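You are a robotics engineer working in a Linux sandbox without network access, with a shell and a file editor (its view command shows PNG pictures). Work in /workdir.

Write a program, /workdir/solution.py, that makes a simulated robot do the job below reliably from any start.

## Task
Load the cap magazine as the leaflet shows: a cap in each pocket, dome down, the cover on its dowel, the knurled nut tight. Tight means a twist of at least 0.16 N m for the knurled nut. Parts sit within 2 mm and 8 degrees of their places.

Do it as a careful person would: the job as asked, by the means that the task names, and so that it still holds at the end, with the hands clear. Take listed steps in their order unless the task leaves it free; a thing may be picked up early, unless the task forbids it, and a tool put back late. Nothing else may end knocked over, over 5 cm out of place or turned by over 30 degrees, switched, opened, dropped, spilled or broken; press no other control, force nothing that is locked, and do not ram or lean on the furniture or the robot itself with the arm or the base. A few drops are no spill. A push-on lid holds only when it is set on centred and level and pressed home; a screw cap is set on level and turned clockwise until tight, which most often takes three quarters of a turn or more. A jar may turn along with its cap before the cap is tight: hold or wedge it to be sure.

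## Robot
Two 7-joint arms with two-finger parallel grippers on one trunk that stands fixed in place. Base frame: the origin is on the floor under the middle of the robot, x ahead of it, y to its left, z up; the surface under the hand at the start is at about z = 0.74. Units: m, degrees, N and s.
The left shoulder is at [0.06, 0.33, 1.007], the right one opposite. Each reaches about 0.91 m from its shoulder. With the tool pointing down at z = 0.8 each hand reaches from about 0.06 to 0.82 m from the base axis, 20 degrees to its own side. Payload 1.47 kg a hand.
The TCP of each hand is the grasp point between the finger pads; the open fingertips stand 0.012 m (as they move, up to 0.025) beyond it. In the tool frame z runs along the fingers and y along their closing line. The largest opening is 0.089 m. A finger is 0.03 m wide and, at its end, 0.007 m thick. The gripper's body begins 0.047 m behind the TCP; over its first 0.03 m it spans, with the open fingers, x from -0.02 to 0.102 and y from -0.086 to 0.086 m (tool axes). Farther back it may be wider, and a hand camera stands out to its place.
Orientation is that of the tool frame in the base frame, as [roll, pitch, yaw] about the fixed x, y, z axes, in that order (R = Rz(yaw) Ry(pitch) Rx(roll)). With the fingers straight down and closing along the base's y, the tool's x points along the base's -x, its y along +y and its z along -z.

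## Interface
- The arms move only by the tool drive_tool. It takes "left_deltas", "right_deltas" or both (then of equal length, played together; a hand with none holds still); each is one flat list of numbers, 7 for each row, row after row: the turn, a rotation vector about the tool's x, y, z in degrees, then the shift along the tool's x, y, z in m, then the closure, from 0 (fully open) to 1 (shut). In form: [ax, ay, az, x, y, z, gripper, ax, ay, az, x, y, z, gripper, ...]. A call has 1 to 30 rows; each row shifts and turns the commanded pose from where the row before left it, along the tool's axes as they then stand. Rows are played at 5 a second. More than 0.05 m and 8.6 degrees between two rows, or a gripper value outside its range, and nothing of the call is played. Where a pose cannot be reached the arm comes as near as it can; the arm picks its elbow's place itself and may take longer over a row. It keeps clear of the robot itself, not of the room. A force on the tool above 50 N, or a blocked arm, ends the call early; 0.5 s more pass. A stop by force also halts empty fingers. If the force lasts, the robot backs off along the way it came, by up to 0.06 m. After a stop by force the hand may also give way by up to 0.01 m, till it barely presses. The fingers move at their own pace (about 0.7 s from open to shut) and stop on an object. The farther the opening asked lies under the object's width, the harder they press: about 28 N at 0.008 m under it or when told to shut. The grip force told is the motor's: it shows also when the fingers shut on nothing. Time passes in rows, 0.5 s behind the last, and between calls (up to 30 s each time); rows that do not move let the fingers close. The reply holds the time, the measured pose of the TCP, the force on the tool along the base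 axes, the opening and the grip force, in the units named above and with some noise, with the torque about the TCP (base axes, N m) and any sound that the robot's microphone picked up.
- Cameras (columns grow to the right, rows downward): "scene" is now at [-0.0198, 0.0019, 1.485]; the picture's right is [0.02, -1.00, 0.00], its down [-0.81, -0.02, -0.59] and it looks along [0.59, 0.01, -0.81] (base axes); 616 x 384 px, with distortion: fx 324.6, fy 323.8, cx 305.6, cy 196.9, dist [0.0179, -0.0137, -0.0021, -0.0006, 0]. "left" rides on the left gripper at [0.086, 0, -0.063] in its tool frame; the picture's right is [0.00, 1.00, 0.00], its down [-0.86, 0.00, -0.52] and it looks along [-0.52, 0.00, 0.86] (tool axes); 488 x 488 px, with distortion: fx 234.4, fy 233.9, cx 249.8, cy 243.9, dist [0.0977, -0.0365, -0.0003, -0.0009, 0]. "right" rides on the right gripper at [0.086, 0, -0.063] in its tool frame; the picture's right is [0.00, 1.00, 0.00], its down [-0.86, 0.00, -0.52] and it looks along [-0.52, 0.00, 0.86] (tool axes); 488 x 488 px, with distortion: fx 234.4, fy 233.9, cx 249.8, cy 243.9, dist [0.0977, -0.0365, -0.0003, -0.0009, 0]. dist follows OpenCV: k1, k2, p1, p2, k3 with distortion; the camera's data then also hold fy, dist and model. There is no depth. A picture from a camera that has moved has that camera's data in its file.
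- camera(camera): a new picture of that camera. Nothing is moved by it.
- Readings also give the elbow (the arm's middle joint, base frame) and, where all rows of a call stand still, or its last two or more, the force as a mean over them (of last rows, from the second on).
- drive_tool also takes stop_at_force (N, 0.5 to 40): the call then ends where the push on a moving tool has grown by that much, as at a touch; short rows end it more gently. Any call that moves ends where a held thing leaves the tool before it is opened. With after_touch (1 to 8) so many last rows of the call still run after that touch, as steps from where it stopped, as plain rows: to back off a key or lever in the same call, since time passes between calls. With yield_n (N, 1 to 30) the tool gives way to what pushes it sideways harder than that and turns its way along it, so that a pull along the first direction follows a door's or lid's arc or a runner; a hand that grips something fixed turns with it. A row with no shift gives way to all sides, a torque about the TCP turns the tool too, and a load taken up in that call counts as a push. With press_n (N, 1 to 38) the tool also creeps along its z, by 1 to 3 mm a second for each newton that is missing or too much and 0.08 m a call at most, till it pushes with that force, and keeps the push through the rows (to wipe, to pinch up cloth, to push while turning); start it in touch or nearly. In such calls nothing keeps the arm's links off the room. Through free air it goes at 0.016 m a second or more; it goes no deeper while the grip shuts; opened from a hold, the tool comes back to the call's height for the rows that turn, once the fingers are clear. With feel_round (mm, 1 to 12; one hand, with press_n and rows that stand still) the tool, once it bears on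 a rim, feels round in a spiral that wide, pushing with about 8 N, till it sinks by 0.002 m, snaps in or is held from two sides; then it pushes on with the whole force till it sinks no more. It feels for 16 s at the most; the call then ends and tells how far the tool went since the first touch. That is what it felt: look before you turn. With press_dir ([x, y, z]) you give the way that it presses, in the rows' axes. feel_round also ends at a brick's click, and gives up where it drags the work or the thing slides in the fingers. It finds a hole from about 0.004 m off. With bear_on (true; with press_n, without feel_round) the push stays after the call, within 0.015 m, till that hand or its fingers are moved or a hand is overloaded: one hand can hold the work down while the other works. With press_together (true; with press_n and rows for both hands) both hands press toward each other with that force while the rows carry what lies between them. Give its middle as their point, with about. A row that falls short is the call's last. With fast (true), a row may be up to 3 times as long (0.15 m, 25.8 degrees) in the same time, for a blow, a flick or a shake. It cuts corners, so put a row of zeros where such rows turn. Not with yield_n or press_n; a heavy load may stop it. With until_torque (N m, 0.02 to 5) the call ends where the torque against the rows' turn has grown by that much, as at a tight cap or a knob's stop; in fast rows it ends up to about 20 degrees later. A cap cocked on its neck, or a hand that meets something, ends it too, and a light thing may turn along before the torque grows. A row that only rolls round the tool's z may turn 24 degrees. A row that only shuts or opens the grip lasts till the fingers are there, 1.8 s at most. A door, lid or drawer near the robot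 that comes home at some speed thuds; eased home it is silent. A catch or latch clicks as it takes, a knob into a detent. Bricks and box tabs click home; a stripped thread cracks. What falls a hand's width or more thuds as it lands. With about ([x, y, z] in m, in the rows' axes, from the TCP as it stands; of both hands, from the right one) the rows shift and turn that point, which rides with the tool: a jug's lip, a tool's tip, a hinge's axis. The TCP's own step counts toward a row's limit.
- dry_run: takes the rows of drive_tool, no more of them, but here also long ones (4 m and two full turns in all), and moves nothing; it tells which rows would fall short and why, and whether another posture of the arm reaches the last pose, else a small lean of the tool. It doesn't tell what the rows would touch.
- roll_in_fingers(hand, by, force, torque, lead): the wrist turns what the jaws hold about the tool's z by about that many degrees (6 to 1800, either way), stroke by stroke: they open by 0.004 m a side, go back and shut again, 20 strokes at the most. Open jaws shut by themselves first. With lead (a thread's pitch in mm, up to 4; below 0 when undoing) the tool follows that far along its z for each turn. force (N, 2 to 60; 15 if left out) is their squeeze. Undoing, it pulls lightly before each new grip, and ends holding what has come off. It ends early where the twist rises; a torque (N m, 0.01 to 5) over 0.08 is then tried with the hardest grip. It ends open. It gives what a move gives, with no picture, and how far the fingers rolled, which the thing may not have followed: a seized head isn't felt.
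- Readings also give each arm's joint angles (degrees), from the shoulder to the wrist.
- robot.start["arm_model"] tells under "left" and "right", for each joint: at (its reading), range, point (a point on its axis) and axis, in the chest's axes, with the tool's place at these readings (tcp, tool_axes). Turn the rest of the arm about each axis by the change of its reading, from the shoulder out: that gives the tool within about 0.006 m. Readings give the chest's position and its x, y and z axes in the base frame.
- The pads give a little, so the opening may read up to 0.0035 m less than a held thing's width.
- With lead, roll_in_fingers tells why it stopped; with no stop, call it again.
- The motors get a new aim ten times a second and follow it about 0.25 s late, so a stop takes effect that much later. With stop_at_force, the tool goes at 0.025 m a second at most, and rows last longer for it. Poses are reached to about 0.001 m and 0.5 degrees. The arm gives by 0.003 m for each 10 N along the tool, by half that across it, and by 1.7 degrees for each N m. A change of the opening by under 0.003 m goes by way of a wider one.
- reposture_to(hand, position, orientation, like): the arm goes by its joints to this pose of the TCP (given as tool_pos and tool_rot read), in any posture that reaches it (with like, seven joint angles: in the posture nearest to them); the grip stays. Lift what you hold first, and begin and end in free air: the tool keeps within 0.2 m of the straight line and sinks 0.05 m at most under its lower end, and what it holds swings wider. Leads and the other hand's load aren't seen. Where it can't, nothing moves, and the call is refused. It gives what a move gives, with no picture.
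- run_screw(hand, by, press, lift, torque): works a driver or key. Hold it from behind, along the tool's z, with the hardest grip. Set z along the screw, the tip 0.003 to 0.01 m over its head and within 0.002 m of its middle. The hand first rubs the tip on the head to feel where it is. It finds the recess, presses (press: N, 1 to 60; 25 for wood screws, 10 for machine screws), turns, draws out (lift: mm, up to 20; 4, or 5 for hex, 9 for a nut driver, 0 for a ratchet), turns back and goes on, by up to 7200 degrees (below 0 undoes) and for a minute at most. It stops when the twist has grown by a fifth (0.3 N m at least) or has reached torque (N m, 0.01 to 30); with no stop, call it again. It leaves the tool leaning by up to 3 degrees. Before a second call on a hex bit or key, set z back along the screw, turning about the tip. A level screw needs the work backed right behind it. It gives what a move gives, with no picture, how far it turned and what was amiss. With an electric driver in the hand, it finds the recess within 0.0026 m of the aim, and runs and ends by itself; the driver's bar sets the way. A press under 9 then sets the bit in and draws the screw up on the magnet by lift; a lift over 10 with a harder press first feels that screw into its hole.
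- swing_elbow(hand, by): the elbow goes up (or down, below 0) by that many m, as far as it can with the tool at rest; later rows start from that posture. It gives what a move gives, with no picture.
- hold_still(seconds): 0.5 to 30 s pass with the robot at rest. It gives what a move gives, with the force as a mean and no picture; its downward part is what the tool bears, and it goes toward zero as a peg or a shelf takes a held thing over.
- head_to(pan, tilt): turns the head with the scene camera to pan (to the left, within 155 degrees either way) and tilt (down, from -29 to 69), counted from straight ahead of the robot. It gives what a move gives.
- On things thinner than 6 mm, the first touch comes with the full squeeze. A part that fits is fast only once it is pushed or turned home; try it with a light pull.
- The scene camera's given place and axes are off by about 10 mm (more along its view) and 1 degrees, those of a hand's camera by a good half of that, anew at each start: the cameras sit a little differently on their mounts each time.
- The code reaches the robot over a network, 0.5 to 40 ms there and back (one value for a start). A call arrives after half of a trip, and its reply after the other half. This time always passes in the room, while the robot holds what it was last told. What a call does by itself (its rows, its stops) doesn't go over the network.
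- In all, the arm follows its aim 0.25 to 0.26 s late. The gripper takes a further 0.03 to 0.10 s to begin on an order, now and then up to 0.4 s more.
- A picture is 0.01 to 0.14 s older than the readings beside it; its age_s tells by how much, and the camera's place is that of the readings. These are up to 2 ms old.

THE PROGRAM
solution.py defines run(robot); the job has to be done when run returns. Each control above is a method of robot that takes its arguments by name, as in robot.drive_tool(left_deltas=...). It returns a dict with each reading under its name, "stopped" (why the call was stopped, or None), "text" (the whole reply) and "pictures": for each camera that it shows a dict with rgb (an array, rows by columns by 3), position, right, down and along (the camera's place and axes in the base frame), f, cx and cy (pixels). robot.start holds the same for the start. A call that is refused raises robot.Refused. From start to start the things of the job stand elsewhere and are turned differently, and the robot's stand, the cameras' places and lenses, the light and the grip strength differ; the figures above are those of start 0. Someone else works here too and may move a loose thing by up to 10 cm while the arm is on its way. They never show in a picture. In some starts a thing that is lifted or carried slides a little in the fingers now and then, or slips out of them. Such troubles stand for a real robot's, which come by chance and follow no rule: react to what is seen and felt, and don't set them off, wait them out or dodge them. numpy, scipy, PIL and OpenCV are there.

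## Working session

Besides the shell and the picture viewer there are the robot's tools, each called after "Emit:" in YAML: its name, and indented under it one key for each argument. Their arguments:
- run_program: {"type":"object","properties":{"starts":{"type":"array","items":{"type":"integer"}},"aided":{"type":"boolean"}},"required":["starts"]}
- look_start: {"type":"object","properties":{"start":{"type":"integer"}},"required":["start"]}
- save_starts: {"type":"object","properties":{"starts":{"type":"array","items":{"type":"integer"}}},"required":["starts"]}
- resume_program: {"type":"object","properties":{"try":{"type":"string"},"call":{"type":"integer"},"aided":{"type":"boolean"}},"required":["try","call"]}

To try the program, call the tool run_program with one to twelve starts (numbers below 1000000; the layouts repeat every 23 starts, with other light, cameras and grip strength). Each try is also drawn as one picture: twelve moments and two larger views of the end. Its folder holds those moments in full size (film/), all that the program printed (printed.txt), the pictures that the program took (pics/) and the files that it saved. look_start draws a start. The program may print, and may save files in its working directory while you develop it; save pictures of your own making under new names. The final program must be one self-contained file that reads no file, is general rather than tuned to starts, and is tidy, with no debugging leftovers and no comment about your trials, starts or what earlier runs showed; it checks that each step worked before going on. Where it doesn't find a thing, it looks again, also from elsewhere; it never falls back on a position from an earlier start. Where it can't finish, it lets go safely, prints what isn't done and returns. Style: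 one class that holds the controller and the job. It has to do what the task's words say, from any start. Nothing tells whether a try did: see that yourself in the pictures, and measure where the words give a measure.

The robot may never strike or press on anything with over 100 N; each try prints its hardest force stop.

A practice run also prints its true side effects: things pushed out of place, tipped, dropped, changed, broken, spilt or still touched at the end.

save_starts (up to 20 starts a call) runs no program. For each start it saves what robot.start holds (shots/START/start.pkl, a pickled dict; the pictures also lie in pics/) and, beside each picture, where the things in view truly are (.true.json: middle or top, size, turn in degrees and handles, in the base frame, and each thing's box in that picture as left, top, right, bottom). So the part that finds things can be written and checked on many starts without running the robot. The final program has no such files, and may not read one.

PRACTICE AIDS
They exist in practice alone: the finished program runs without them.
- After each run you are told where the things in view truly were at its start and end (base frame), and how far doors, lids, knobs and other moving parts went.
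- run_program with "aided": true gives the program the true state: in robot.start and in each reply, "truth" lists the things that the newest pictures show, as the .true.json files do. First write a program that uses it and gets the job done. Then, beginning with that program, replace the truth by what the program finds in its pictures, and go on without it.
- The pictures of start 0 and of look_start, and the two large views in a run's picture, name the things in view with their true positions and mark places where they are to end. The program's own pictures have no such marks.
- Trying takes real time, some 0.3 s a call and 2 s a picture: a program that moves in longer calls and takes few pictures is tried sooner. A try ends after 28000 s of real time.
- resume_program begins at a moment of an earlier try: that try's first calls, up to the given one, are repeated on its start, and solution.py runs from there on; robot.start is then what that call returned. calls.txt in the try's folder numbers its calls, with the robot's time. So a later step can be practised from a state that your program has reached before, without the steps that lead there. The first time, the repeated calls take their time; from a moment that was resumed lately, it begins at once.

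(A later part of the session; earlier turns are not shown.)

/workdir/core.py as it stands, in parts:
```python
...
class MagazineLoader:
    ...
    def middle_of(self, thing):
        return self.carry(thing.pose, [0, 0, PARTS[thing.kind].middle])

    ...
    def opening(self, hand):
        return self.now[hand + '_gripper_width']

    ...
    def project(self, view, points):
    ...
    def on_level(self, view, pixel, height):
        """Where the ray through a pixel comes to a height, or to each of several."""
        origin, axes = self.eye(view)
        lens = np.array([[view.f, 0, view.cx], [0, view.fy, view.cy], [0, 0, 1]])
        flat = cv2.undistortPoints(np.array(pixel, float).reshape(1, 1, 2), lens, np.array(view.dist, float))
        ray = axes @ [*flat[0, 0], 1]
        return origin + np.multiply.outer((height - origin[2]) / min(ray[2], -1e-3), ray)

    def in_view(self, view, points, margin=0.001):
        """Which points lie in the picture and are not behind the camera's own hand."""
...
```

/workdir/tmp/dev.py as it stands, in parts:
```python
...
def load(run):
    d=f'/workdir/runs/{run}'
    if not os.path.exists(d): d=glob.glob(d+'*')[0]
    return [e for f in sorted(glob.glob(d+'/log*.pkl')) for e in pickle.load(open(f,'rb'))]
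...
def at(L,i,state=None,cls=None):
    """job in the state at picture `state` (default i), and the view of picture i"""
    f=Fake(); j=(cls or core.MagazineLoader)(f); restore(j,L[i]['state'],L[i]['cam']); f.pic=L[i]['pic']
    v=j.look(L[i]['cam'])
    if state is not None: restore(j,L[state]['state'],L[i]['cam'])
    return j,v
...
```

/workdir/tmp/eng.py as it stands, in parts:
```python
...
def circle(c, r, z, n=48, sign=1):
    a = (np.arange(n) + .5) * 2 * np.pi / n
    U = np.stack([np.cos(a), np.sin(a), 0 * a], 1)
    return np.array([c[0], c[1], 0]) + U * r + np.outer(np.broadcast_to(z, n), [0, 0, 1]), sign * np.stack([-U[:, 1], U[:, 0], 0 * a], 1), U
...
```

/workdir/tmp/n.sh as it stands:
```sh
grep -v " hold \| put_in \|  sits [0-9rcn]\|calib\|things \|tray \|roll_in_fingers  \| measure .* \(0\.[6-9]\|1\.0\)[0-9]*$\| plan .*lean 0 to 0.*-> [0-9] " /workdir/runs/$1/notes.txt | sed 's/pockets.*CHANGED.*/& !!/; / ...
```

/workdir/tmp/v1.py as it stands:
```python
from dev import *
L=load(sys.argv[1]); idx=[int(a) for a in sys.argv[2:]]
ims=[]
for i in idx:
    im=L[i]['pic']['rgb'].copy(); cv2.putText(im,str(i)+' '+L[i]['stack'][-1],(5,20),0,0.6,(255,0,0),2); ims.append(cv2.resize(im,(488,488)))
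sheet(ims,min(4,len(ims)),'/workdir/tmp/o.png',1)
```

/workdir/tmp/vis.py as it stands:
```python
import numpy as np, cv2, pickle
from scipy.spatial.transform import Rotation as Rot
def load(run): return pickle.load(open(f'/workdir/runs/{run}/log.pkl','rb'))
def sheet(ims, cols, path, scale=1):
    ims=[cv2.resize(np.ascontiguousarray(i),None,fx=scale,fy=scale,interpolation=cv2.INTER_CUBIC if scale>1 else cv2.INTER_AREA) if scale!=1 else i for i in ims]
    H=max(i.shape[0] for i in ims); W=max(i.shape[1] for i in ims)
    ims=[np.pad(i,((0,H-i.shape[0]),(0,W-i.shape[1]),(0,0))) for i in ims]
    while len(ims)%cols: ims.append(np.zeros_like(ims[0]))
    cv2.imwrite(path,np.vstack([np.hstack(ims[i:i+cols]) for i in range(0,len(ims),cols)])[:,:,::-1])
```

```bash
cd /workdir/tmp; cat > f9.py <<'EOF'
from dev import *
ims=[]
for run,i in (('021_start202',23),('021_start202',20),('021_start202',9),('021_start18',20)):
    L=load(run); j,v=at(L,i,max(i,23))
    g=np.mgrid[0:488:4,0:488:4].reshape(2,-1).T
    pts=np.array([j.on_level(v,p,.752) for p in g]); ok=j.in_view(v,pts,0.001)
    im=v.rgb.copy()
    for p in g[~ok]: im[p[1],p[0]]=(255,0,0)
    for t in j.loose.values(): cv2.circle(im,tuple(j.project(v,j.middle_of(t))[0].astype(int)),2,(0,255,0),-1)
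    ims.append(im); print(j.mount_error[v.camera]*1000, j.opening(v.camera))
sheet(ims,4,'o.png',1)
EOF
python f9.py
```

```text
[ 5.416  1.027 -3.745 10.181  5.186 -1.024] 0.0888
[ 5.416  1.027 -3.745 10.181  5.186 -1.024] 0.0888
[  1.76   -4.58  -22.543   5.945 -12.262   5.178] 0.0886
[ 2.585 -0.021  0.912 -0.544  6.481  0.683] 0.0891
```

View /workdir/tmp/o.png

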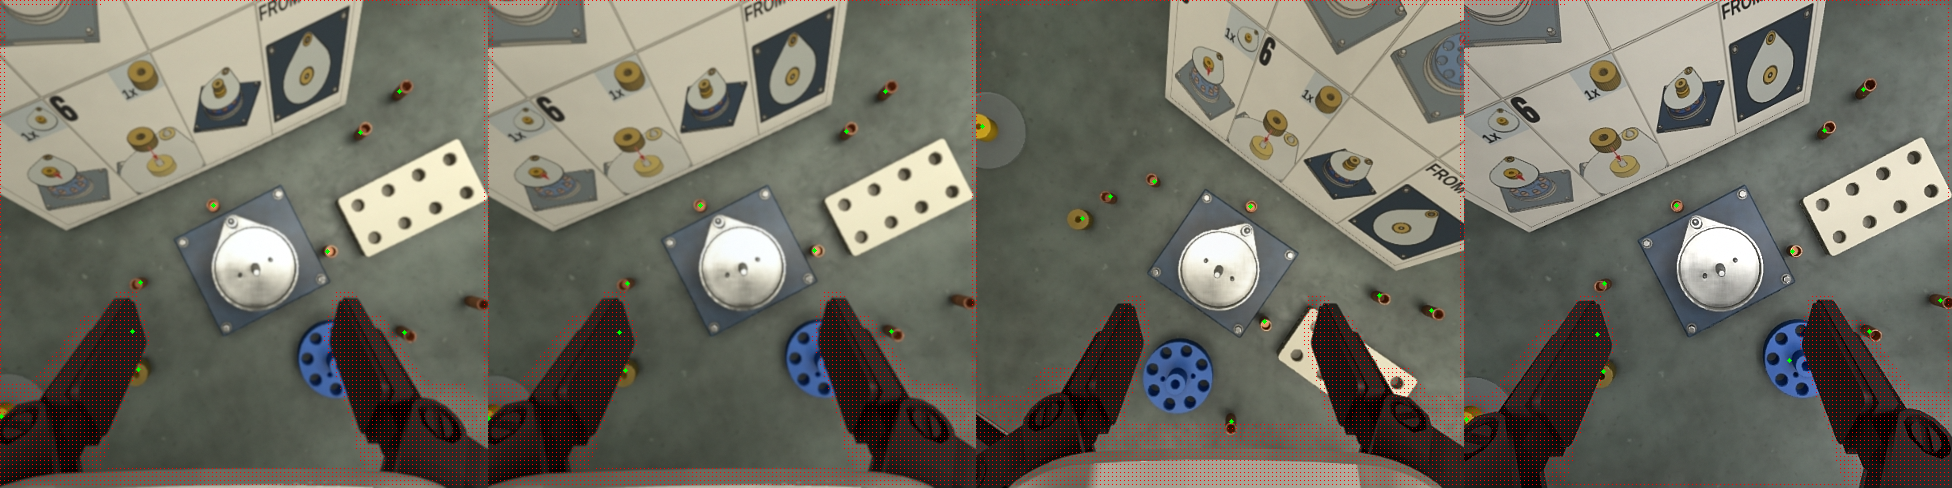

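Emit:
run_program:
  starts: [44,23,24,25,26,27,28,29,30,31,33,34]

```text
start 44: the program ran to its end; ended at 643 s after 355 calls; force stops 0; side effects: none; picture: runs/023_start44/film.png
truly, at the start (base frame, m): blue rotor middle [0.482, 0.192, 0.755], turned -75.0 degrees; clear cover middle [0.693, 0.358, 0.748], turned -53.0 degrees; domed copper cap middle [0.696, -0.325, 0.751], turned -117.0 degrees; domed copper cap middle [0.44, -0.223, 0.751], turned -2.0 degrees; domed copper cap middle [0.58, -0.489, 0.751], turned 154.0 degrees; domed copper cap middle [0.758, -0.305, 0.751], turned -120.0 degrees; domed copper cap middle [0.453, 0.096, 0.751], turned -175.0 degrees; domed copper cap middle [0.754, -0.427, 0.751], turned 136.0 degrees; domed copper cap middle [0.7, -0.217, 0.751], turned -110.0 degrees; domed copper cap middle [0.614, -0.211, 0.751], turned -49.0 degrees; knurled nut middle [0.453, -0.1, 0.749], turned -9.0 degrees
truly, at the end (base frame, m): blue rotor middle [0.575, -0.1, 0.789], turned -90.0 degrees; clear cover middle [0.585, -0.1, 0.812], turned -90.0 degrees; domed copper cap middle [0.59, -0.064, 0.785], turned -128.0 degrees; domed copper cap middle [0.539, -0.085, 0.785], turned 41.0 degrees; domed copper cap middle [0.54, -0.115, 0.785], turned -90.0 degrees; domed copper cap middle [0.59, -0.136, 0.785], turned 24.0 degrees; domed copper cap middle [0.56, -0.064, 0.786], turned 168.0 degrees; domed copper cap middle [0.56, -0.136, 0.786], turned 139.0 degrees; domed copper cap middle [0.611, -0.114, 0.785], turned -139.0 degrees; domed copper cap middle [0.611, -0.085, 0.785], turned -11.0 degrees; knurled nut middle [0.575, -0.1, 0.829], turned -27.0 degrees
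real 775 pics 81

start 23: the program ran to its end; ended at 588 s after 346 calls; force stops 0; side effects: none; picture: runs/023_start23/film.png
truly, at the start (base frame, m): blue rotor middle [0.369, 0.114, 0.755], turned -70.0 degrees; clear cover middle [0.525, 0.392, 0.748], turned -71.0 degrees; domed copper cap middle [0.346, -0.231, 0.751], turned 30.0 degrees; domed copper cap middle [0.613, -0.398, 0.751], turned 72.0 degrees; domed copper cap middle [0.422, -0.237, 0.751], turned -102.0 degrees; domed copper cap middle [0.724, -0.133, 0.751], turned 107.0 degrees; domed copper cap middle [0.582, 0.125, 0.751], turned 38.0 degrees; domed copper cap middle [0.438, -0.023, 0.751], turned 162.0 degrees; domed copper cap middle [0.66, -0.267, 0.751], turned -2.0 degrees; domed copper cap middle [0.393, -0.134, 0.751], turned -1.0 degrees; knurled nut middle [0.756, 0.016, 0.749], turned -54.0 degrees
truly, at the end (base frame, m): blue rotor middle [0.575, 0.0, 0.789], turned -90.0 degrees; clear cover middle [0.585, 0.0, 0.812], turned -90.0 degrees; domed copper cap middle [0.539, -0.015, 0.786], turned 118.0 degrees; domed copper cap middle [0.56, -0.036, 0.785], turned 62.0 degrees; domed copper cap middle [0.539, 0.015, 0.786], turned -58.0 degrees; domed copper cap middle [0.59, -0.036, 0.785], turned 126.0 degrees; domed copper cap middle [0.611, 0.015, 0.785], turned -132.0 degrees; domed copper cap middle [0.611, -0.015, 0.785], turned 55.0 degrees; domed copper cap middle [0.56, 0.036, 0.785], turned 2.0 degrees; knurled nut middle [0.575, 0.0, 0.829], turned -45.0 degrees
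real 719 pics 71

start 24: the program ran to its end; ended at 583 s after 330 calls; force stops 0; side effects: none; picture: runs/023_start24/film.png
truly, at the start (base frame, m): blue rotor middle [0.499, 0.008, 0.755], turned 30.0 degrees; clear cover middle [0.564, 0.343, 0.748], turned -112.0 degrees; domed copper cap middle [0.748, -0.402, 0.751], turned -101.0 degrees; domed copper cap middle [0.46, -0.327, 0.751], turned -28.0 degrees; domed copper cap middle [0.755, -0.013, 0.751], turned 42.0 degrees; domed copper cap middle [0.644, -0.437, 0.751], turned 75.0 degrees; domed copper cap middle [0.766, -0.169, 0.751], turned 92.0 degrees; domed copper cap middle [0.518, -0.156, 0.751], turned 46.0 degrees; domed copper cap middle [0.477, -0.127, 0.751], turned -155.0 degrees; domed copper cap middle [0.713, -0.203, 0.751], turned 75.0 degrees; knurled nut middle [0.613, 0.068, 0.749], turned -145.0 degrees
truly, at the end (base frame, m): blue rotor middle [0.625, -0.05, 0.789], turned 90.0 degrees; clear cover middle [0.635, -0.05, 0.812], turned -90.0 degrees; domed copper cap middle [0.61, -0.014, 0.785], turned -90.0 degrees; domed copper cap middle [0.61, -0.086, 0.786], turned -39.0 degrees; domed copper cap middle [0.64, -0.086, 0.786], turned 35.0 degrees; domed copper cap middle [0.589, -0.065, 0.785], turned -169.0 degrees; domed copper cap middle [0.64, -0.014, 0.786], turned 64.0 degrees; domed copper cap middle [0.661, -0.035, 0.785], turned -12.0 degrees; domed copper cap middle [0.589, -0.035, 0.786], turned -126.0 degrees; domed copper cap middle [0.661, -0.065, 0.785], turned 120.0 degrees; knurled nut middle [0.625, -0.05, 0.829], turned 152.0 degrees
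real 703 pics 69

start 25: the program ran to its end; ended at 642 s after 350 calls; force stops 0; side effects: none; picture: runs/023_start25/film.png
truly, at the start (base frame, m): blue rotor middle [0.608, 0.306, 0.755], turned -143.0 degrees; clear cover middle [0.559, 0.519, 0.748], turned -117.0 degrees; domed copper cap middle [0.583, -0.34, 0.751], turned -1.0 degrees; domed copper cap middle [0.7, 0.069, 0.751], turned -122.0 degrees; domed copper cap middle [0.447, 0.017, 0.751], turned 144.0 degrees; domed copper cap middle [0.391, -0.221, 0.751], turned -70.0 degrees; domed copper cap middle [0.606, 0.2, 0.751], turned 121.0 degrees; domed copper cap middle [0.41, 0.06, 0.751], turned -113.0 degrees; domed copper cap middle [0.738, 0.078, 0.751], turned -123.0 degrees; domed copper cap middle [0.456, -0.051, 0.751], turned -77.0 degrees; knurled nut middle [0.713, 0.213, 0.749], turned 16.0 degrees
truly, at the end (base frame, m): blue rotor middle [0.575, 0.05, 0.789], turned -90.0 degrees; clear cover middle [0.585, 0.05, 0.812], turned -90.0 degrees; domed copper cap middle [0.59, 0.014, 0.785], turned -109.0 degrees; domed copper cap middle [0.539, 0.035, 0.785], turned -73.0 degrees; domed copper cap middle [0.56, 0.086, 0.785], turned -51.0 degrees; domed copper cap middle [0.611, 0.065, 0.785], turned 78.0 degrees; domed copper cap middle [0.611, 0.035, 0.785], turned 174.0 degrees; domed copper cap middle [0.59, 0.086, 0.785], turned -128.0 degrees; domed copper cap middle [0.56, 0.014, 0.785], turned -17.0 degrees; knurled nut middle [0.575, 0.05, 0.829], turned 38.0 degrees
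real 791 pics 80

start 26: the program ran to its end; ended at 571 s after 308 calls; force stops 0; side effects: none; picture: runs/023_start26/film.png
truly, at the start (base frame, m): blue rotor middle [0.503, 0.221, 0.755], turned -111.0 degrees; clear cover middle [0.643, 0.384, 0.748], turned 10.0 degrees; domed copper cap middle [0.669, 0.263, 0.751], turned 5.0 degrees; domed copper cap middle [0.419, -0.227, 0.751], turned 24.0 degrees; domed copper cap middle [0.53, -0.166, 0.751], turned 63.0 degrees; domed copper cap middle [0.511, 0.071, 0.751], turned 118.0 degrees; domed copper cap middle [0.665, -0.329, 0.751], turned -51.0 degrees; domed copper cap middle [0.785, 0.004, 0.751], turned -3.0 degrees; domed copper cap middle [0.644, 0.183, 0.751], turned 158.0 degrees; domed copper cap middle [0.666, -0.152, 0.751], turned -52.0 degrees; knurled nut middle [0.75, 0.211, 0.749], turned -60.0 degrees
truly, at the end (base frame, m): blue rotor middle [0.625, 0.05, 0.789], turned -90.0 degrees; clear cover middle [0.635, 0.05, 0.812], turned -90.0 degrees; domed copper cap middle [0.64, 0.086, 0.786], turned -12.0 degrees; domed copper cap middle [0.61, 0.086, 0.785], turned 78.0 degrees; domed copper cap middle [0.589, 0.035, 0.785], turned 89.0 degrees; domed copper cap middle [0.61, 0.014, 0.786], turned -59.0 degrees; domed copper cap middle [0.64, 0.014, 0.785], turned 38.0 degrees; domed copper cap middle [0.661, 0.065, 0.785], turned 107.0 degrees; domed copper cap middle [0.661, 0.035, 0.786], turned -160.0 degrees; knurled nut middle [0.625, 0.05, 0.829], turned -56.0 degrees
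real 683 pics 69

start 27: the program ran to its end; ended at 651 s after 344 calls; force stops 0; side effects: none; picture: runs/023_start27/film.png
truly, at the start (base frame, m): blue rotor middle [0.566, 0.213, 0.755], turned -77.0 degrees; clear cover middle [0.692, 0.388, 0.748], turned 144.0 degrees; domed copper cap middle [0.45, 0.136, 0.751], turned -119.0 degrees; domed copper cap middle [0.647, -0.276, 0.751], turned 98.0 degrees; domed copper cap middle [0.379, -0.165, 0.751], turned 9.0 degrees; domed copper cap middle [0.457, 0.017, 0.751], turned 95.0 degrees; domed copper cap middle [0.714, -0.061, 0.751], turned -20.0 degrees; domed copper cap middle [0.524, -0.384, 0.751], turned -10.0 degrees; domed copper cap middle [0.704, -0.012, 0.751], turned 83.0 degrees; domed copper cap middle [0.676, -0.332, 0.751], turned 167.0 degrees; knurled nut middle [0.667, -0.151, 0.749], turned 67.0 degrees
truly, at the end (base frame, m): blue rotor middle [0.575, 0.05, 0.789], turned -90.0 degrees; clear cover middle [0.585, 0.05, 0.812], turned -90.0 degrees; domed copper cap middle [0.611, 0.035, 0.785], turned -107.0 degrees; domed copper cap middle [0.539, 0.065, 0.785], turned 156.0 degrees; domed copper cap middle [0.56, 0.014, 0.785], turned -30.0 degrees; domed copper cap middle [0.611, 0.065, 0.785], turned 71.0 degrees; domed copper cap middle [0.59, 0.014, 0.785], turned -6.0 degrees; domed copper cap middle [0.539, 0.035, 0.785], turned 90.0 degrees; domed copper cap middle [0.59, 0.086, 0.786], turned 109.0 degrees; domed copper cap middle [0.559, 0.086, 0.785], turned -163.0 degrees; knurled nut middle [0.575, 0.05, 0.829], turned 88.0 degrees
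real 779 pics 79

start 28: the program ran to its end; ended at 574 s after 323 calls; force stops 0; side effects: none; picture: runs/023_start28/film.png
truly, at the start (base frame, m): blue rotor middle [0.5, 0.131, 0.755], turned 149.0 degrees; clear cover middle [0.691, 0.315, 0.748], turned 14.0 degrees; domed copper cap middle [0.456, 0.0, 0.751], turned 179.0 degrees; domed copper cap middle [0.438, -0.238, 0.751], turned -157.0 degrees; domed copper cap middle [0.813, -0.025, 0.751], turned -60.0 degrees; domed copper cap middle [0.48, -0.158, 0.751], turned -132.0 degrees; domed copper cap middle [0.778, -0.085, 0.751], turned -107.0 degrees; domed copper cap middle [0.75, -0.194, 0.751], turned -22.0 degrees; domed copper cap middle [0.637, -0.398, 0.751], turned 169.0 degrees; domed copper cap middle [0.533, -0.124, 0.751], turned -61.0 degrees; knurled nut middle [0.569, 0.362, 0.749], turned 168.0 degrees
truly, at the end (base frame, m): blue rotor middle [0.625, -0.05, 0.789], turned 90.0 degrees; clear cover middle [0.635, -0.05, 0.812], turned -91.0 degrees; domed copper cap middle [0.589, -0.035, 0.786], turned -169.0 degrees; domed copper cap middle [0.61, -0.014, 0.785], turned -136.0 degrees; domed copper cap middle [0.64, -0.014, 0.785], turned -85.0 degrees; domed copper cap middle [0.61, -0.086, 0.785], turned -157.0 degrees; domed copper cap middle [0.64, -0.086, 0.785], turned -101.0 degrees; domed copper cap middle [0.661, -0.065, 0.785], turned 16.0 degrees; domed copper cap middle [0.589, -0.065, 0.785], turned -90.0 degrees; domed copper cap middle [0.661, -0.035, 0.785], turned -120.0 degrees; knurled nut middle [0.625, -0.05, 0.829], turned 134.0 degrees
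real 724 pics 69

start 29: the program ran to its end; ended at 566 s after 302 calls; force stops 0; side effects: none; picture: runs/023_start29/film.png
truly, at the start (base frame, m): blue rotor middle [0.527, 0.346, 0.755], turned 179.0 degrees; clear cover middle [0.786, 0.3, 0.748], turned 10.0 degrees; domed copper cap middle [0.782, -0.065, 0.751], turned -138.0 degrees; domed copper cap middle [0.438, -0.198, 0.751], turned 51.0 degrees; domed copper cap middle [0.511, 0.077, 0.751], turned 18.0 degrees; domed copper cap middle [0.812, -0.163, 0.751], turned 170.0 degrees; domed copper cap middle [0.555, 0.15, 0.751], turned 89.0 degrees; domed copper cap middle [0.741, -0.291, 0.751], turned 52.0 degrees; domed copper cap middle [0.452, -0.261, 0.751], turned -48.0 degrees; domed copper cap middle [0.553, -0.185, 0.751], turned 30.0 degrees; knurled nut middle [0.66, 0.205, 0.749], turned 69.0 degrees
truly, at the end (base frame, m): blue rotor middle [0.625, 0.05, 0.789], turned 90.0 degrees; clear cover middle [0.635, 0.05, 0.812], turned -90.0 degrees; domed copper cap middle [0.64, 0.014, 0.785], turned -122.0 degrees; domed copper cap middle [0.589, 0.035, 0.785], turned 55.0 degrees; domed copper cap middle [0.661, 0.035, 0.785], turned 120.0 degrees; domed copper cap middle [0.64, 0.086, 0.785], turned 152.0 degrees; domed copper cap middle [0.661, 0.065, 0.785], turned 88.0 degrees; domed copper cap middle [0.589, 0.065, 0.785], turned 102.0 degrees; domed copper cap middle [0.61, 0.086, 0.786], turned -32.0 degrees; domed copper cap middle [0.61, 0.014, 0.785], turned -3.0 degrees; knurled nut middle [0.625, 0.05, 0.829], turned 54.0 degrees
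real 682 pics 69

start 30: the program ran to its end; ended at 649 s after 377 calls; force stops 0; side effects: none; picture: runs/023_start30/film.png
truly, at the start (base frame, m): blue rotor middle [0.446, 0.049, 0.755], turned 65.0 degrees; clear cover middle [0.658, 0.295, 0.748], turned -24.0 degrees; domed copper cap middle [0.698, -0.268, 0.751], turned -19.0 degrees; domed copper cap middle [0.434, -0.375, 0.751], turned 122.0 degrees; domed copper cap middle [0.523, -0.49, 0.751], turned 175.0 degrees; domed copper cap middle [0.716, -0.195, 0.751], turned 46.0 degrees; domed copper cap middle [0.734, -0.039, 0.751], turned -87.0 degrees; domed copper cap middle [0.554, 0.037, 0.751], turned 64.0 degrees; domed copper cap middle [0.703, -0.147, 0.751], turned -172.0 degrees; domed copper cap middle [0.488, -0.199, 0.751], turned -84.0 degrees; knurled nut middle [0.587, 0.087, 0.749], turned 128.0 degrees
truly, at the end (base frame, m): blue rotor middle [0.575, -0.1, 0.789], turned 90.0 degrees; clear cover middle [0.585, -0.1, 0.812], turned -90.0 degrees; domed copper cap middle [0.611, -0.085, 0.785], turned -133.0 degrees; domed copper cap middle [0.56, -0.136, 0.785], turned 120.0 degrees; domed copper cap middle [0.539, -0.115, 0.786], turned -79.0 degrees; domed copper cap middle [0.611, -0.115, 0.785], turned 43.0 degrees; domed copper cap middle [0.59, -0.064, 0.785], turned -81.0 degrees; domed copper cap middle [0.56, -0.064, 0.785], turned 70.0 degrees; domed copper cap middle [0.59, -0.136, 0.785], turned 153.0 degrees; domed copper cap middle [0.539, -0.085, 0.785], turned -78.0 degrees; knurled nut middle [0.575, -0.1, 0.829], turned 120.0 degrees
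real 788 pics 83

start 31: the program ran to its end; ended at 1878 s after 1174 calls; force stops 0; side effects: none; picture: runs/023_start31/film.png
truly, at the start (base frame, m): blue rotor middle [0.622, 0.166, 0.755], turned -109.0 degrees; clear cover middle [0.672, 0.356, 0.748], turned -79.0 degrees; domed copper cap middle [0.38, -0.241, 0.751], turned 127.0 degrees; domed copper cap middle [0.781, 0.044, 0.751], turned 6.0 degrees; domed copper cap middle [0.77, -0.345, 0.751], turned -7.0 degrees; domed copper cap middle [0.636, -0.166, 0.751], turned 60.0 degrees; domed copper cap middle [0.472, 0.058, 0.751], turned 98.0 degrees; domed copper cap middle [0.522, -0.199, 0.751], turned -100.0 degrees; domed copper cap middle [0.601, -0.397, 0.751], turned 101.0 degrees; domed copper cap middle [0.514, -0.075, 0.751], turned -53.0 degrees; knurled nut middle [0.734, -0.138, 0.749], turned 172.0 degrees
truly, at the end (base frame, m): blue rotor middle [0.625, -0.05, 0.789], turned -91.0 degrees; clear cover middle [0.672, 0.356, 0.748], turned -79.0 degrees; domed copper cap middle [0.61, -0.086, 0.785], turned 98.0 degrees; domed copper cap middle [0.641, -0.014, 0.786], turned -8.0 degrees; domed copper cap middle [0.553, -0.482, 0.748], turned -112.0 degrees; domed copper cap middle [0.64, -0.086, 0.785], turned 82.0 degrees; domed copper cap middle [0.61, -0.013, 0.785], turned 82.0 degrees; domed copper cap middle [0.661, -0.035, 0.786], turned -169.0 degrees; domed copper cap middle [0.589, -0.035, 0.785], turned 161.0 degrees; domed copper cap middle [0.661, -0.065, 0.785], turned -44.0 degrees; knurled nut middle [0.734, -0.138, 0.749], turned 172.0 degrees
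Not done (too many tries went wrong): 1 cap, 1 cover, 1 nut
real 2073 pics 317

start 33: the program ran to its end; ended at 606 s after 333 calls; force stops 0; side effects: none; picture: runs/023_start33/film.png
truly, at the start (base frame, m): blue rotor middle [0.453, -0.099, 0.755], turned -153.0 degrees; clear cover middle [0.63, 0.214, 0.748], turned 7.0 degrees; domed copper cap middle [0.454, -0.289, 0.751], turned -157.0 degrees; domed copper cap middle [0.69, -0.27, 0.751], turned 42.0 degrees; domed copper cap middle [0.526, -0.218, 0.751], turned 84.0 degrees; domed copper cap middle [0.788, -0.182, 0.751], turned 128.0 degrees; domed copper cap middle [0.752, -0.341, 0.751], turned -106.0 degrees; domed copper cap middle [0.46, -0.429, 0.751], turned -16.0 degrees; domed copper cap middle [0.518, -0.421, 0.751], turned 26.0 degrees; domed copper cap middle [0.481, -0.237, 0.751], turned 149.0 degrees; knurled nut middle [0.759, -0.029, 0.749], turned -168.0 degrees
truly, at the end (base frame, m): blue rotor middle [0.625, -0.1, 0.789], turned -90.0 degrees; clear cover middle [0.636, -0.1, 0.812], turned -90.0 degrees; domed copper cap middle [0.661, -0.085, 0.786], turned 16.0 degrees; knurled nut middle [0.625, -0.1, 0.829], turned 166.0 degrees
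real 730 pics 74

start 34: the program ran to its end; ended at 590 s after 328 calls; force stops 0; side effects: none; picture: runs/023_start34/film.png
truly, at the start (base frame, m): blue rotor middle [0.774, 0.253, 0.755], turned -129.0 degrees; clear cover middle [0.435, 0.245, 0.748], turned -135.0 degrees; domed copper cap middle [0.738, -0.075, 0.751], turned 14.0 degrees; domed copper cap middle [0.488, -0.187, 0.751], turned 159.0 degrees; domed copper cap middle [0.74, -0.236, 0.751], turned 147.0 degrees; domed copper cap middle [0.78, -0.241, 0.751], turned -161.0 degrees; domed copper cap middle [0.787, -0.141, 0.751], turned 88.0 degrees; domed copper cap middle [0.698, 0.091, 0.751], turned 36.0 degrees; domed copper cap middle [0.611, -0.161, 0.751], turned -89.0 degrees; domed copper cap middle [0.497, -0.066, 0.751], turned -103.0 degrees; knurled nut middle [0.64, 0.091, 0.749], turned 117.0 degrees
truly, at the end (base frame, m): blue rotor middle [0.625, -0.05, 0.789], turned -90.0 degrees; clear cover middle [0.635, -0.05, 0.812], turned -90.0 degrees; domed copper cap middle [0.661, -0.035, 0.785], turned 138.0 degrees; domed copper cap middle [0.589, -0.065, 0.785], turned -119.0 degrees; domed copper cap middle [0.661, -0.065, 0.786], turned -86.0 degrees; domed copper cap middle [0.64, -0.086, 0.785], turned 97.0 degrees; domed copper cap middle [0.64, -0.014, 0.785], turned 14.0 degrees; domed copper cap middle [0.61, -0.086, 0.785], turned -11.0 degrees; domed copper cap middle [0.61, -0.015, 0.785], turned -102.0 degrees; knurled nut middle [0.625, -0.05, 0.829], turned 98.0 degrees
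real 725 pics 69
```

```bash
cd /workdir/tmp; sh n.sh 023_start31 200 | head -70; sh n.sh 023_start31 200 | tail -12
```

```text
50 23 88.6 plan rotor#1(621.5 166.0 752.6 lean 0 to 0 turn -19) left [-30.   0.   0.] span 0.028 play 0.012 -> rotor [ 0.625 -0.05 ] cost 0.9 cpu 0.4
71 28 123.5 measure 1 cap#2(780.7 43.6 752.7 lean 0 to 0 turn 0) 0.54
108 33 167.4 PICK FAILED cap#3(770.2 -345.1 752.7 lean 0 to 0 turn 0 ?) 0.0283
115 36 179.8 orient cap#3(779.8 -341.2 752.7 lean 32 to 50 turn 10 ?) 0.99
119 38 193.1 pockets
260 62 345.6 plan cap#3(779.8 -341.2 752.7 lean 32 to 50 turn 10) right [50. 12. 44.] span 0.016 play 0.012 -> 4 [ 0.588 -0.065] cost 2.9 cpu 0.0
272 64 360.7 PICK FAILED cap#3(780.0 -341.1 752.7 lean 32 to 49 turn 10 ?) 0.028
279 67 374.3 orient cap#3(771.4 -340.8 748.7 lean 90 to 30 turn -60 ?) 1.0
283 69 387.3 pockets
283 69 387.3 plan cap#3(771.4 -340.8 748.7 lean 90 to 30 turn -60) right [-60.  12.  12.] span 0.023 play 0.012 -> bench [ 0.6  -0.44] cost 2.2 cpu 0.2
292 71 399.0 reply drive_tool stopped in row 1 (right hand): the held thing left the tool {} 
294 71 401.6 PICK FAILED cap#3(771.3 -340.4 748.8 lean 90 to 31 turn -59 ?) 0.0348
297 72 405.6 update new ['cap#12(702.1 -361.2 752.7 lean 0 to 0 turn 0 ?)'] missed []
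301 74 415.1 orient cap#3(771.3 -340.4 748.7 lean 90 to -158 turn 112 ?) 0.0
307 77 428.2 orient cap#12(700.8 -362.0 748.6 lean 90 to 92 turn 2 ?) 0.99
311 79 441.5 pockets
311 79 441.5 plan cap#12(700.8 -362.0 748.6 lean 90 to 92 turn 2) right [ 92. -25.  65.] span 0.016 play 0.012 -> bench [ 0.6  -0.44] cost 3.3 cpu 0.1
325 81 458.5 PICK FAILED cap#12(700.8 -362.6 748.3 lean 90 to 89 turn -1 ?) 0.0279
332 84 473.5 orient cap#12(701.8 -369.3 748.7 lean 90 to 144 turn 54 ?) 0.99
336 86 486.6 pockets
336 86 486.6 plan cap#12(701.8 -369.3 748.7 lean 90 to 144 turn 54) right [144. -25.  65.] span 0.016 play 0.012 -> bench [ 0.6  -0.44] cost 3.6 cpu 0.1
348 88 503.4 PICK FAILED cap#12(702.1 -369.5 748.3 lean 90 to 142 turn 52 ?) 0.028
351 89 510.4 update new ['cap#13(700.1 -419.8 752.7 lean 0 to 0 turn 0 ?)'] missed []
355 91 520.0 orient cap#12(702.1 -369.3 748.7 lean 90 to 113 turn 23 ?) 0.0
361 94 533.1 orient cap#13(700.1 -420.9 748.7 lean 90 to -7 turn -97 ?) 0.99
365 96 546.4 pockets
365 96 546.4 plan cap#13(700.1 -420.9 748.7 lean 90 to -7 turn -97) right [-7.  0.  0.] span 0.016 play 0.012 -> bench [ 0.6  -0.44] cost 0.9 cpu 0.1
382 98 567.1 reply drive_tool stopped in row 4 (right hand): the force on the tool changed by as much as was asked {} 3
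384 98 569.7 put_down cap#13(612.3 -441.6 748.7 lean 90 to -11 turn -101)
384 98 569.7 plan cap#13(612.3 -441.6 748.7 lean 90 to -11 turn -101) right [-11. -25.  65.] span 0.016 play 0.012 -> bench [ 0.6  -0.44] cost 3.4 cpu 0.1
399 100 584.8 PICK FAILED cap#13(611.8 -443.6 748.3 lean 90 to -10 turn -100 ?) 0.0282
406 103 596.5 orient cap#13(601.6 -439.8 748.6 lean 90 to 1 turn -89 ?) 0.99
410 105 609.6 pockets
410 105 609.6 plan cap#13(601.6 -439.8 748.6 lean 90 to 1 turn -89) right [  1. -25.  65.] span 0.016 play 0.012 -> bench [ 0.6  -0.44] cost 6.3 cpu 0.1
420 107 623.5 PICK FAILED cap#13(600.9 -439.8 748.4 lean 90 to 2 turn -88 ?) 0.0283
427 110 635.0 orient cap#13(596.2 -441.9 748.6 lean 90 to -4 turn -94 ?) 0.97
431 112 648.5 pockets
431 112 648.5 plan cap#13(596.2 -441.9 748.6 lean 90 to -4 turn -94) right [ -4. -25.  65.] span 0.016 play 0.012 -> bench [ 0.6  -0.44] cost 9.3 cpu 0.1
442 114 663.2 reply drive_tool stopped in row 4 (right hand): the held thing left the tool {} 
442 114 663.2 PUT DOWN FAILED cap#13(595.2 -441.7 748.3 lean 90 to -4 turn -94)
445 115 667.3 update new ['cap#14(599.2 -454.3 752.7 lean 0 to 0 turn 0 ?)'] missed []
453 119 679.6 orient cap#14(599.4 -454.9 748.7 lean 90 to -7 turn 83 ?) 0.99
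457 121 692.5 pockets
457 121 692.5 plan cap#14(599.4 -454.9 748.7 lean 90 to -7 turn 83) right [ -7. -25.  65.] span 0.016 play 0.012 -> bench [ 0.6  -0.44] cost 3.2 cpu 0.1
467 123 706.5 PICK FAILED cap#14(598.7 -454.7 748.3 lean 90 to -6 turn 84 ?) 0.0279
470 124 709.9 update new ['cap#15(578.8 -386.2 752.7 lean 0 to 0 turn 0 ?)'] missed []
474 126 718.2 orient cap#14(598.7 -454.9 748.7 lean 90 to -67 turn 22 ?) 0.0
480 129 730.3 orient cap#15(577.0 -384.5 748.7 lean 90 to -175 turn -85 ?) 0.94
484 131 743.1 pockets
484 131 743.1 plan cap#15(577.0 -384.5 748.7 lean 90 to -175 turn -85) right [ 95. -12. -12.] span 0.023 play 0.012 -> bench [ 0.6  -0.44] cost 3.3 cpu 0.1
495 133 757.0 reply drive_tool stopped in row 3 (right hand): the held thing left the tool {} 25
498 134 762.7 update new ['cap#16(591.3 -388.2 752.7 lean 0 to 0 turn 0 ?)'] missed []
506 138 774.5 orient cap#16(591.4 -388.1 748.7 lean 90 to -176 turn 94 ?) 0.99
510 140 786.9 pockets
510 140 786.9 plan cap#16(591.4 -388.1 748.7 lean 90 to -176 turn 94) right [-86.   0.   0.] span 0.023 play 0.012 -> bench [ 0.6  -0.44] cost 2.3 cpu 0.1
520 142 799.3 reply drive_tool stopped in row 3 (right hand): the held thing left the tool {} 25
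523 143 804.4 update new ['cap#17(640.7 -380.1 752.7 lean 0 to 0 turn 0 ?)'] missed []
531 147 816.1 orient cap#17(641.3 -379.9 748.7 lean 90 to -55 turn 35 ?) 0.86
535 149 828.9 pockets
535 149 828.9 plan cap#17(641.3 -379.9 748.7 lean 90 to -55 turn 35) right [-85. -25.  65.] span 0.023 play 0.012 -> bench [ 0.6  -0.44] cost 8.7 cpu 0.1
547 151 843.9 PICK FAILED cap#17(641.4 -379.8 748.4 lean 90 to -55 turn 35 ?) 0.0348
554 154 856.7 orient cap#17(635.5 -379.7 748.6 lean 90 to -8 turn 82 ?) 0.97
558 156 869.7 pockets
558 156 869.7 plan cap#17(635.5 -379.7 748.6 lean 90 to -8 turn 82) right [82. 65. 65.] span 0.023 play 0.012 -> bench [ 0.6  -0.44] cost 7.0 cpu 0.2
572 158 887.3 PICK FAILED cap#17(635.1 -380.3 748.8 lean 90 to -11 turn 79 ?) 0.035
575 159 893.7 update new ['cap#18(617.4 -376.6 752.7 lean 0 to 0 turn 0 ?)'] missed []
579 161 902.0 orient cap#17(614.0 -376.7 748.7 lean 90 to 3 turn 93 ?) 0.7
585 164 916.2 orient cap#18(613.2 -376.6 748.7 lean 90 to 1 turn 91 ?) 0.88
589 166 929.4 pockets
589 166 929.4 plan cap#18(613.2 -376.6 748.7 lean 90 to 1 turn 91) right [91. 65. 65.] span 0.023 play 0.012 -> bench [ 0.6  -0.44] cost 7.2 cpu 0.2
1111 298 1762.5 pockets
1111 298 1762.5 plan cap#23(568.5 -467.0 748.7 lean 90 to 38 turn -52) right [ 38. -25.  65.] span 0.016 play 0.012 -> bench [ 0.6  -0.44] cost 6.1 cpu 0.1
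1121 300 1776.5 PICK FAILED cap#23(568.2 -466.9 748.6 lean 90 to 38 turn -52 ?) 0.0278
1128 303 1789.1 orient cap#23(566.2 -477.2 748.7 lean 90 to 11 turn -79 ?) 0.99
1132 305 1802.3 pockets
1132 305 1802.3 plan cap#23(566.2 -477.2 748.7 lean 90 to 11 turn -79) right [ 11. -25.  65.] span 0.016 play 0.012 -> bench [ 0.6  -0.44] cost 2.9 cpu 0.1
1144 307 1818.0 PICK FAILED cap#23(565.6 -477.2 748.4 lean 90 to 12 turn -78 ?) 0.0279
1151 310 1829.7 orient cap#23(556.5 -483.9 748.6 lean 90 to -23 turn -113 ?) 0.99
1155 312 1842.9 pockets
1155 312 1842.9 plan cap#23(556.5 -483.9 748.6 lean 90 to -23 turn -113) right [-23. -25.  65.] span 0.016 play 0.012 -> bench [ 0.52 -0.4 ] cost 3.0 cpu 0.1
1165 314 1857.5 PICK FAILED cap#23(555.9 -483.4 748.5 lean 90 to -22 turn -112 ?) 0.0278
1172 317 1869.3 orient cap#23(553.4 -482.0 748.7 lean 90 to -21 turn -111 ?) 0.99
```

```bash
cd /workdir/tmp; grep -n "calib\| hold \|put_in\|sits\|plan cap.*-> [0-9]" ../runs/023_start31/notes.txt | head -50 | cut -c1-200; python v1.py 023_start31 31 32 33 62 63 79 80 81; cp o.png o1.png
```

```text
1:20 9 36.8 calib right [624.583 -50.233 740.689] 0.01 [  1.372   6.765 -21.412   6.791   4.772  -6.454] 0.94
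2:44 20 79.0 calib left [623.805 -50.23  740.478] 0.04 [ -1.293   0.859 -10.273  -6.441  -0.361   0.912] 0.9
6:62 26 109.8 hold rotor [-0.345 -0.451 -0.52  -8.07  -0.56 ] 0.84 adopted
7:65 26 116.3 put_in rotor [ 0.59  -0.264  0.139] 0.0268
8:68 27 119.3  sits rotor [ 0.498 -0.225 -0.241  7.407] 0.94
9:68 27 119.3 plan cap#2(780.9 43.5 752.7 lean 0 to 0 turn 0) left [-15.  22.  22.] at [-8.    -0.    25.991] span 0.016 play 0.012 -> 1 [ 0.64  -0.014] cost 2.9 cpu 0.4
11:84 30 136.7 hold cap [-0.755  0.37  -1.334 17.45  -0.03 ] 0.66 
12:90 30 142.2 put_in 1 [ 0.09   0.156 -0.455] 0.0157
13:93 31 145.0  sits 1 [ 0.096 -0.101 -0.431 -0.001] 0.54
14:93 31 145.0 plan cap#3(770.6 -345.0 752.7 lean 0 to 0 turn 0) right [ 0. 12. 12.] at [-4.5   -0.    25.491] span 0.016 play 0.012 -> 6 [ 0.64  -0.087] cost 2.3 cpu 0.3
18:119 38 193.1 plan cap#4(636.1 -165.1 752.7 lean 0 to 0 turn 0) right [0. 0. 0.] at [ 0.    -0.    23.241] span 0.016 play 0.012 -> 6 [ 0.64  -0.087] cost 1.5 cpu 0.6
19:130 41 206.0 hold cap [-0.373 -0.217  0.709 -3.047  0.064] 1.0 
20:136 41 211.3 put_in 6 [ 0.473 -0.26  -0.148] 0.0157
21:139 42 214.0  sits 6 [ 0.032  0.141  0.684 -0.003] 0.68
22:139 42 214.0 plan cap#5(513.4 -74.6 752.7 lean 0 to 0 turn 0) right [45.  0.  0.] at [ 0.    -0.    23.241] span 0.016 play 0.012 -> 7 [ 0.661 -0.065] cost 1.1 cpu 0.6
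23:155 45 231.4 hold cap [-0.317 -0.263  0.35   5.019  0.006] 0.66 
24:161 45 236.9 put_in 7 [ 0.048  0.124 -0.71 ] 0.0156
25:164 46 239.5  sits 7 [ 0.099  0.15   0.582 -0.005] 0.79
26:164 46 239.5 plan cap#6(520.9 -200.5 752.7 lean 0 to 0 turn 0) right [15.  0.  0.] at [ 0.    -0.    23.241] span 0.016 play 0.012 -> 0 [ 0.661 -0.035] cost 1.0 cpu 0.6
27:181 49 259.0 hold cap [-0.33   0.364  0.009  4.903  0.088] 0.61 
28:187 49 264.3 put_in 0 [0.237 0.574 0.473] 0.016
29:190 50 267.0  sits 0 [ 0.126  0.064  0.571 -0.002] 0.59
30:190 50 267.0 plan cap#7(601.2 -398.0 752.7 lean 0 to 0 turn 0) right [0. 0. 0.] at [ 0.    -0.    23.241] span 0.016 play 0.012 -> 3 [ 0.588 -0.035] cost 1.3 cpu 0.4
31:203 53 285.6 hold cap [-0.418 -0.457  0.109  4.093 -0.069] 0.8 
32:209 53 290.9 put_in 3 [ 0.308  0.042 -0.262] 0.0157
33:212 54 293.7  sits 3 [ 0.625 -0.404  0.485 -0.002] 0.77
34:212 54 293.7 plan cap#9(379.2 -240.7 752.7 lean 0 to 0 turn 0) right [15.  0.  0.] at [ 0.    -0.    23.241] span 0.016 play 0.012 -> 5 [ 0.61  -0.087] cost 1.0 cpu 0.4
35:226 57 312.1 hold cap [-0.456 -0.025 -0.357  7.479 -0.091] 0.64 
36:232 57 317.4 put_in 5 [ 0.351  0.132 -0.626] 0.0156
37:235 58 320.0  sits 5 [-0.008  0.302 -0.089 -0.001] 0.61
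38:235 58 320.0 plan cap#10(472.7 57.2 752.7 lean 0 to 0 turn 0) right [45.  0.  0.] at [ 0.     0.    23.241] span 0.016 play 0.012 -> 2 [ 0.61  -0.014] cost 1.0 cpu 0.5
39:251 61 337.7 hold cap [-0.304 -0.359 -0.007 -9.033 -0.05 ] 0.91 
40:257 61 343.0 put_in 2 [0.659 0.518 0.722] 0.0158
41:260 62 345.6  sits 2 [ 0.315 -0.192 -0.15  -0.002] 0.77
42:260 62 345.6 plan cap#3(779.8 -341.2 752.7 lean 32 to 50 turn 10) right [50. 12. 44.] at [-12.5     0.     24.991] span 0.016 play 0.012 -> 4 [ 0.588 -0.065] cost 2.9 cpu 0.0
```

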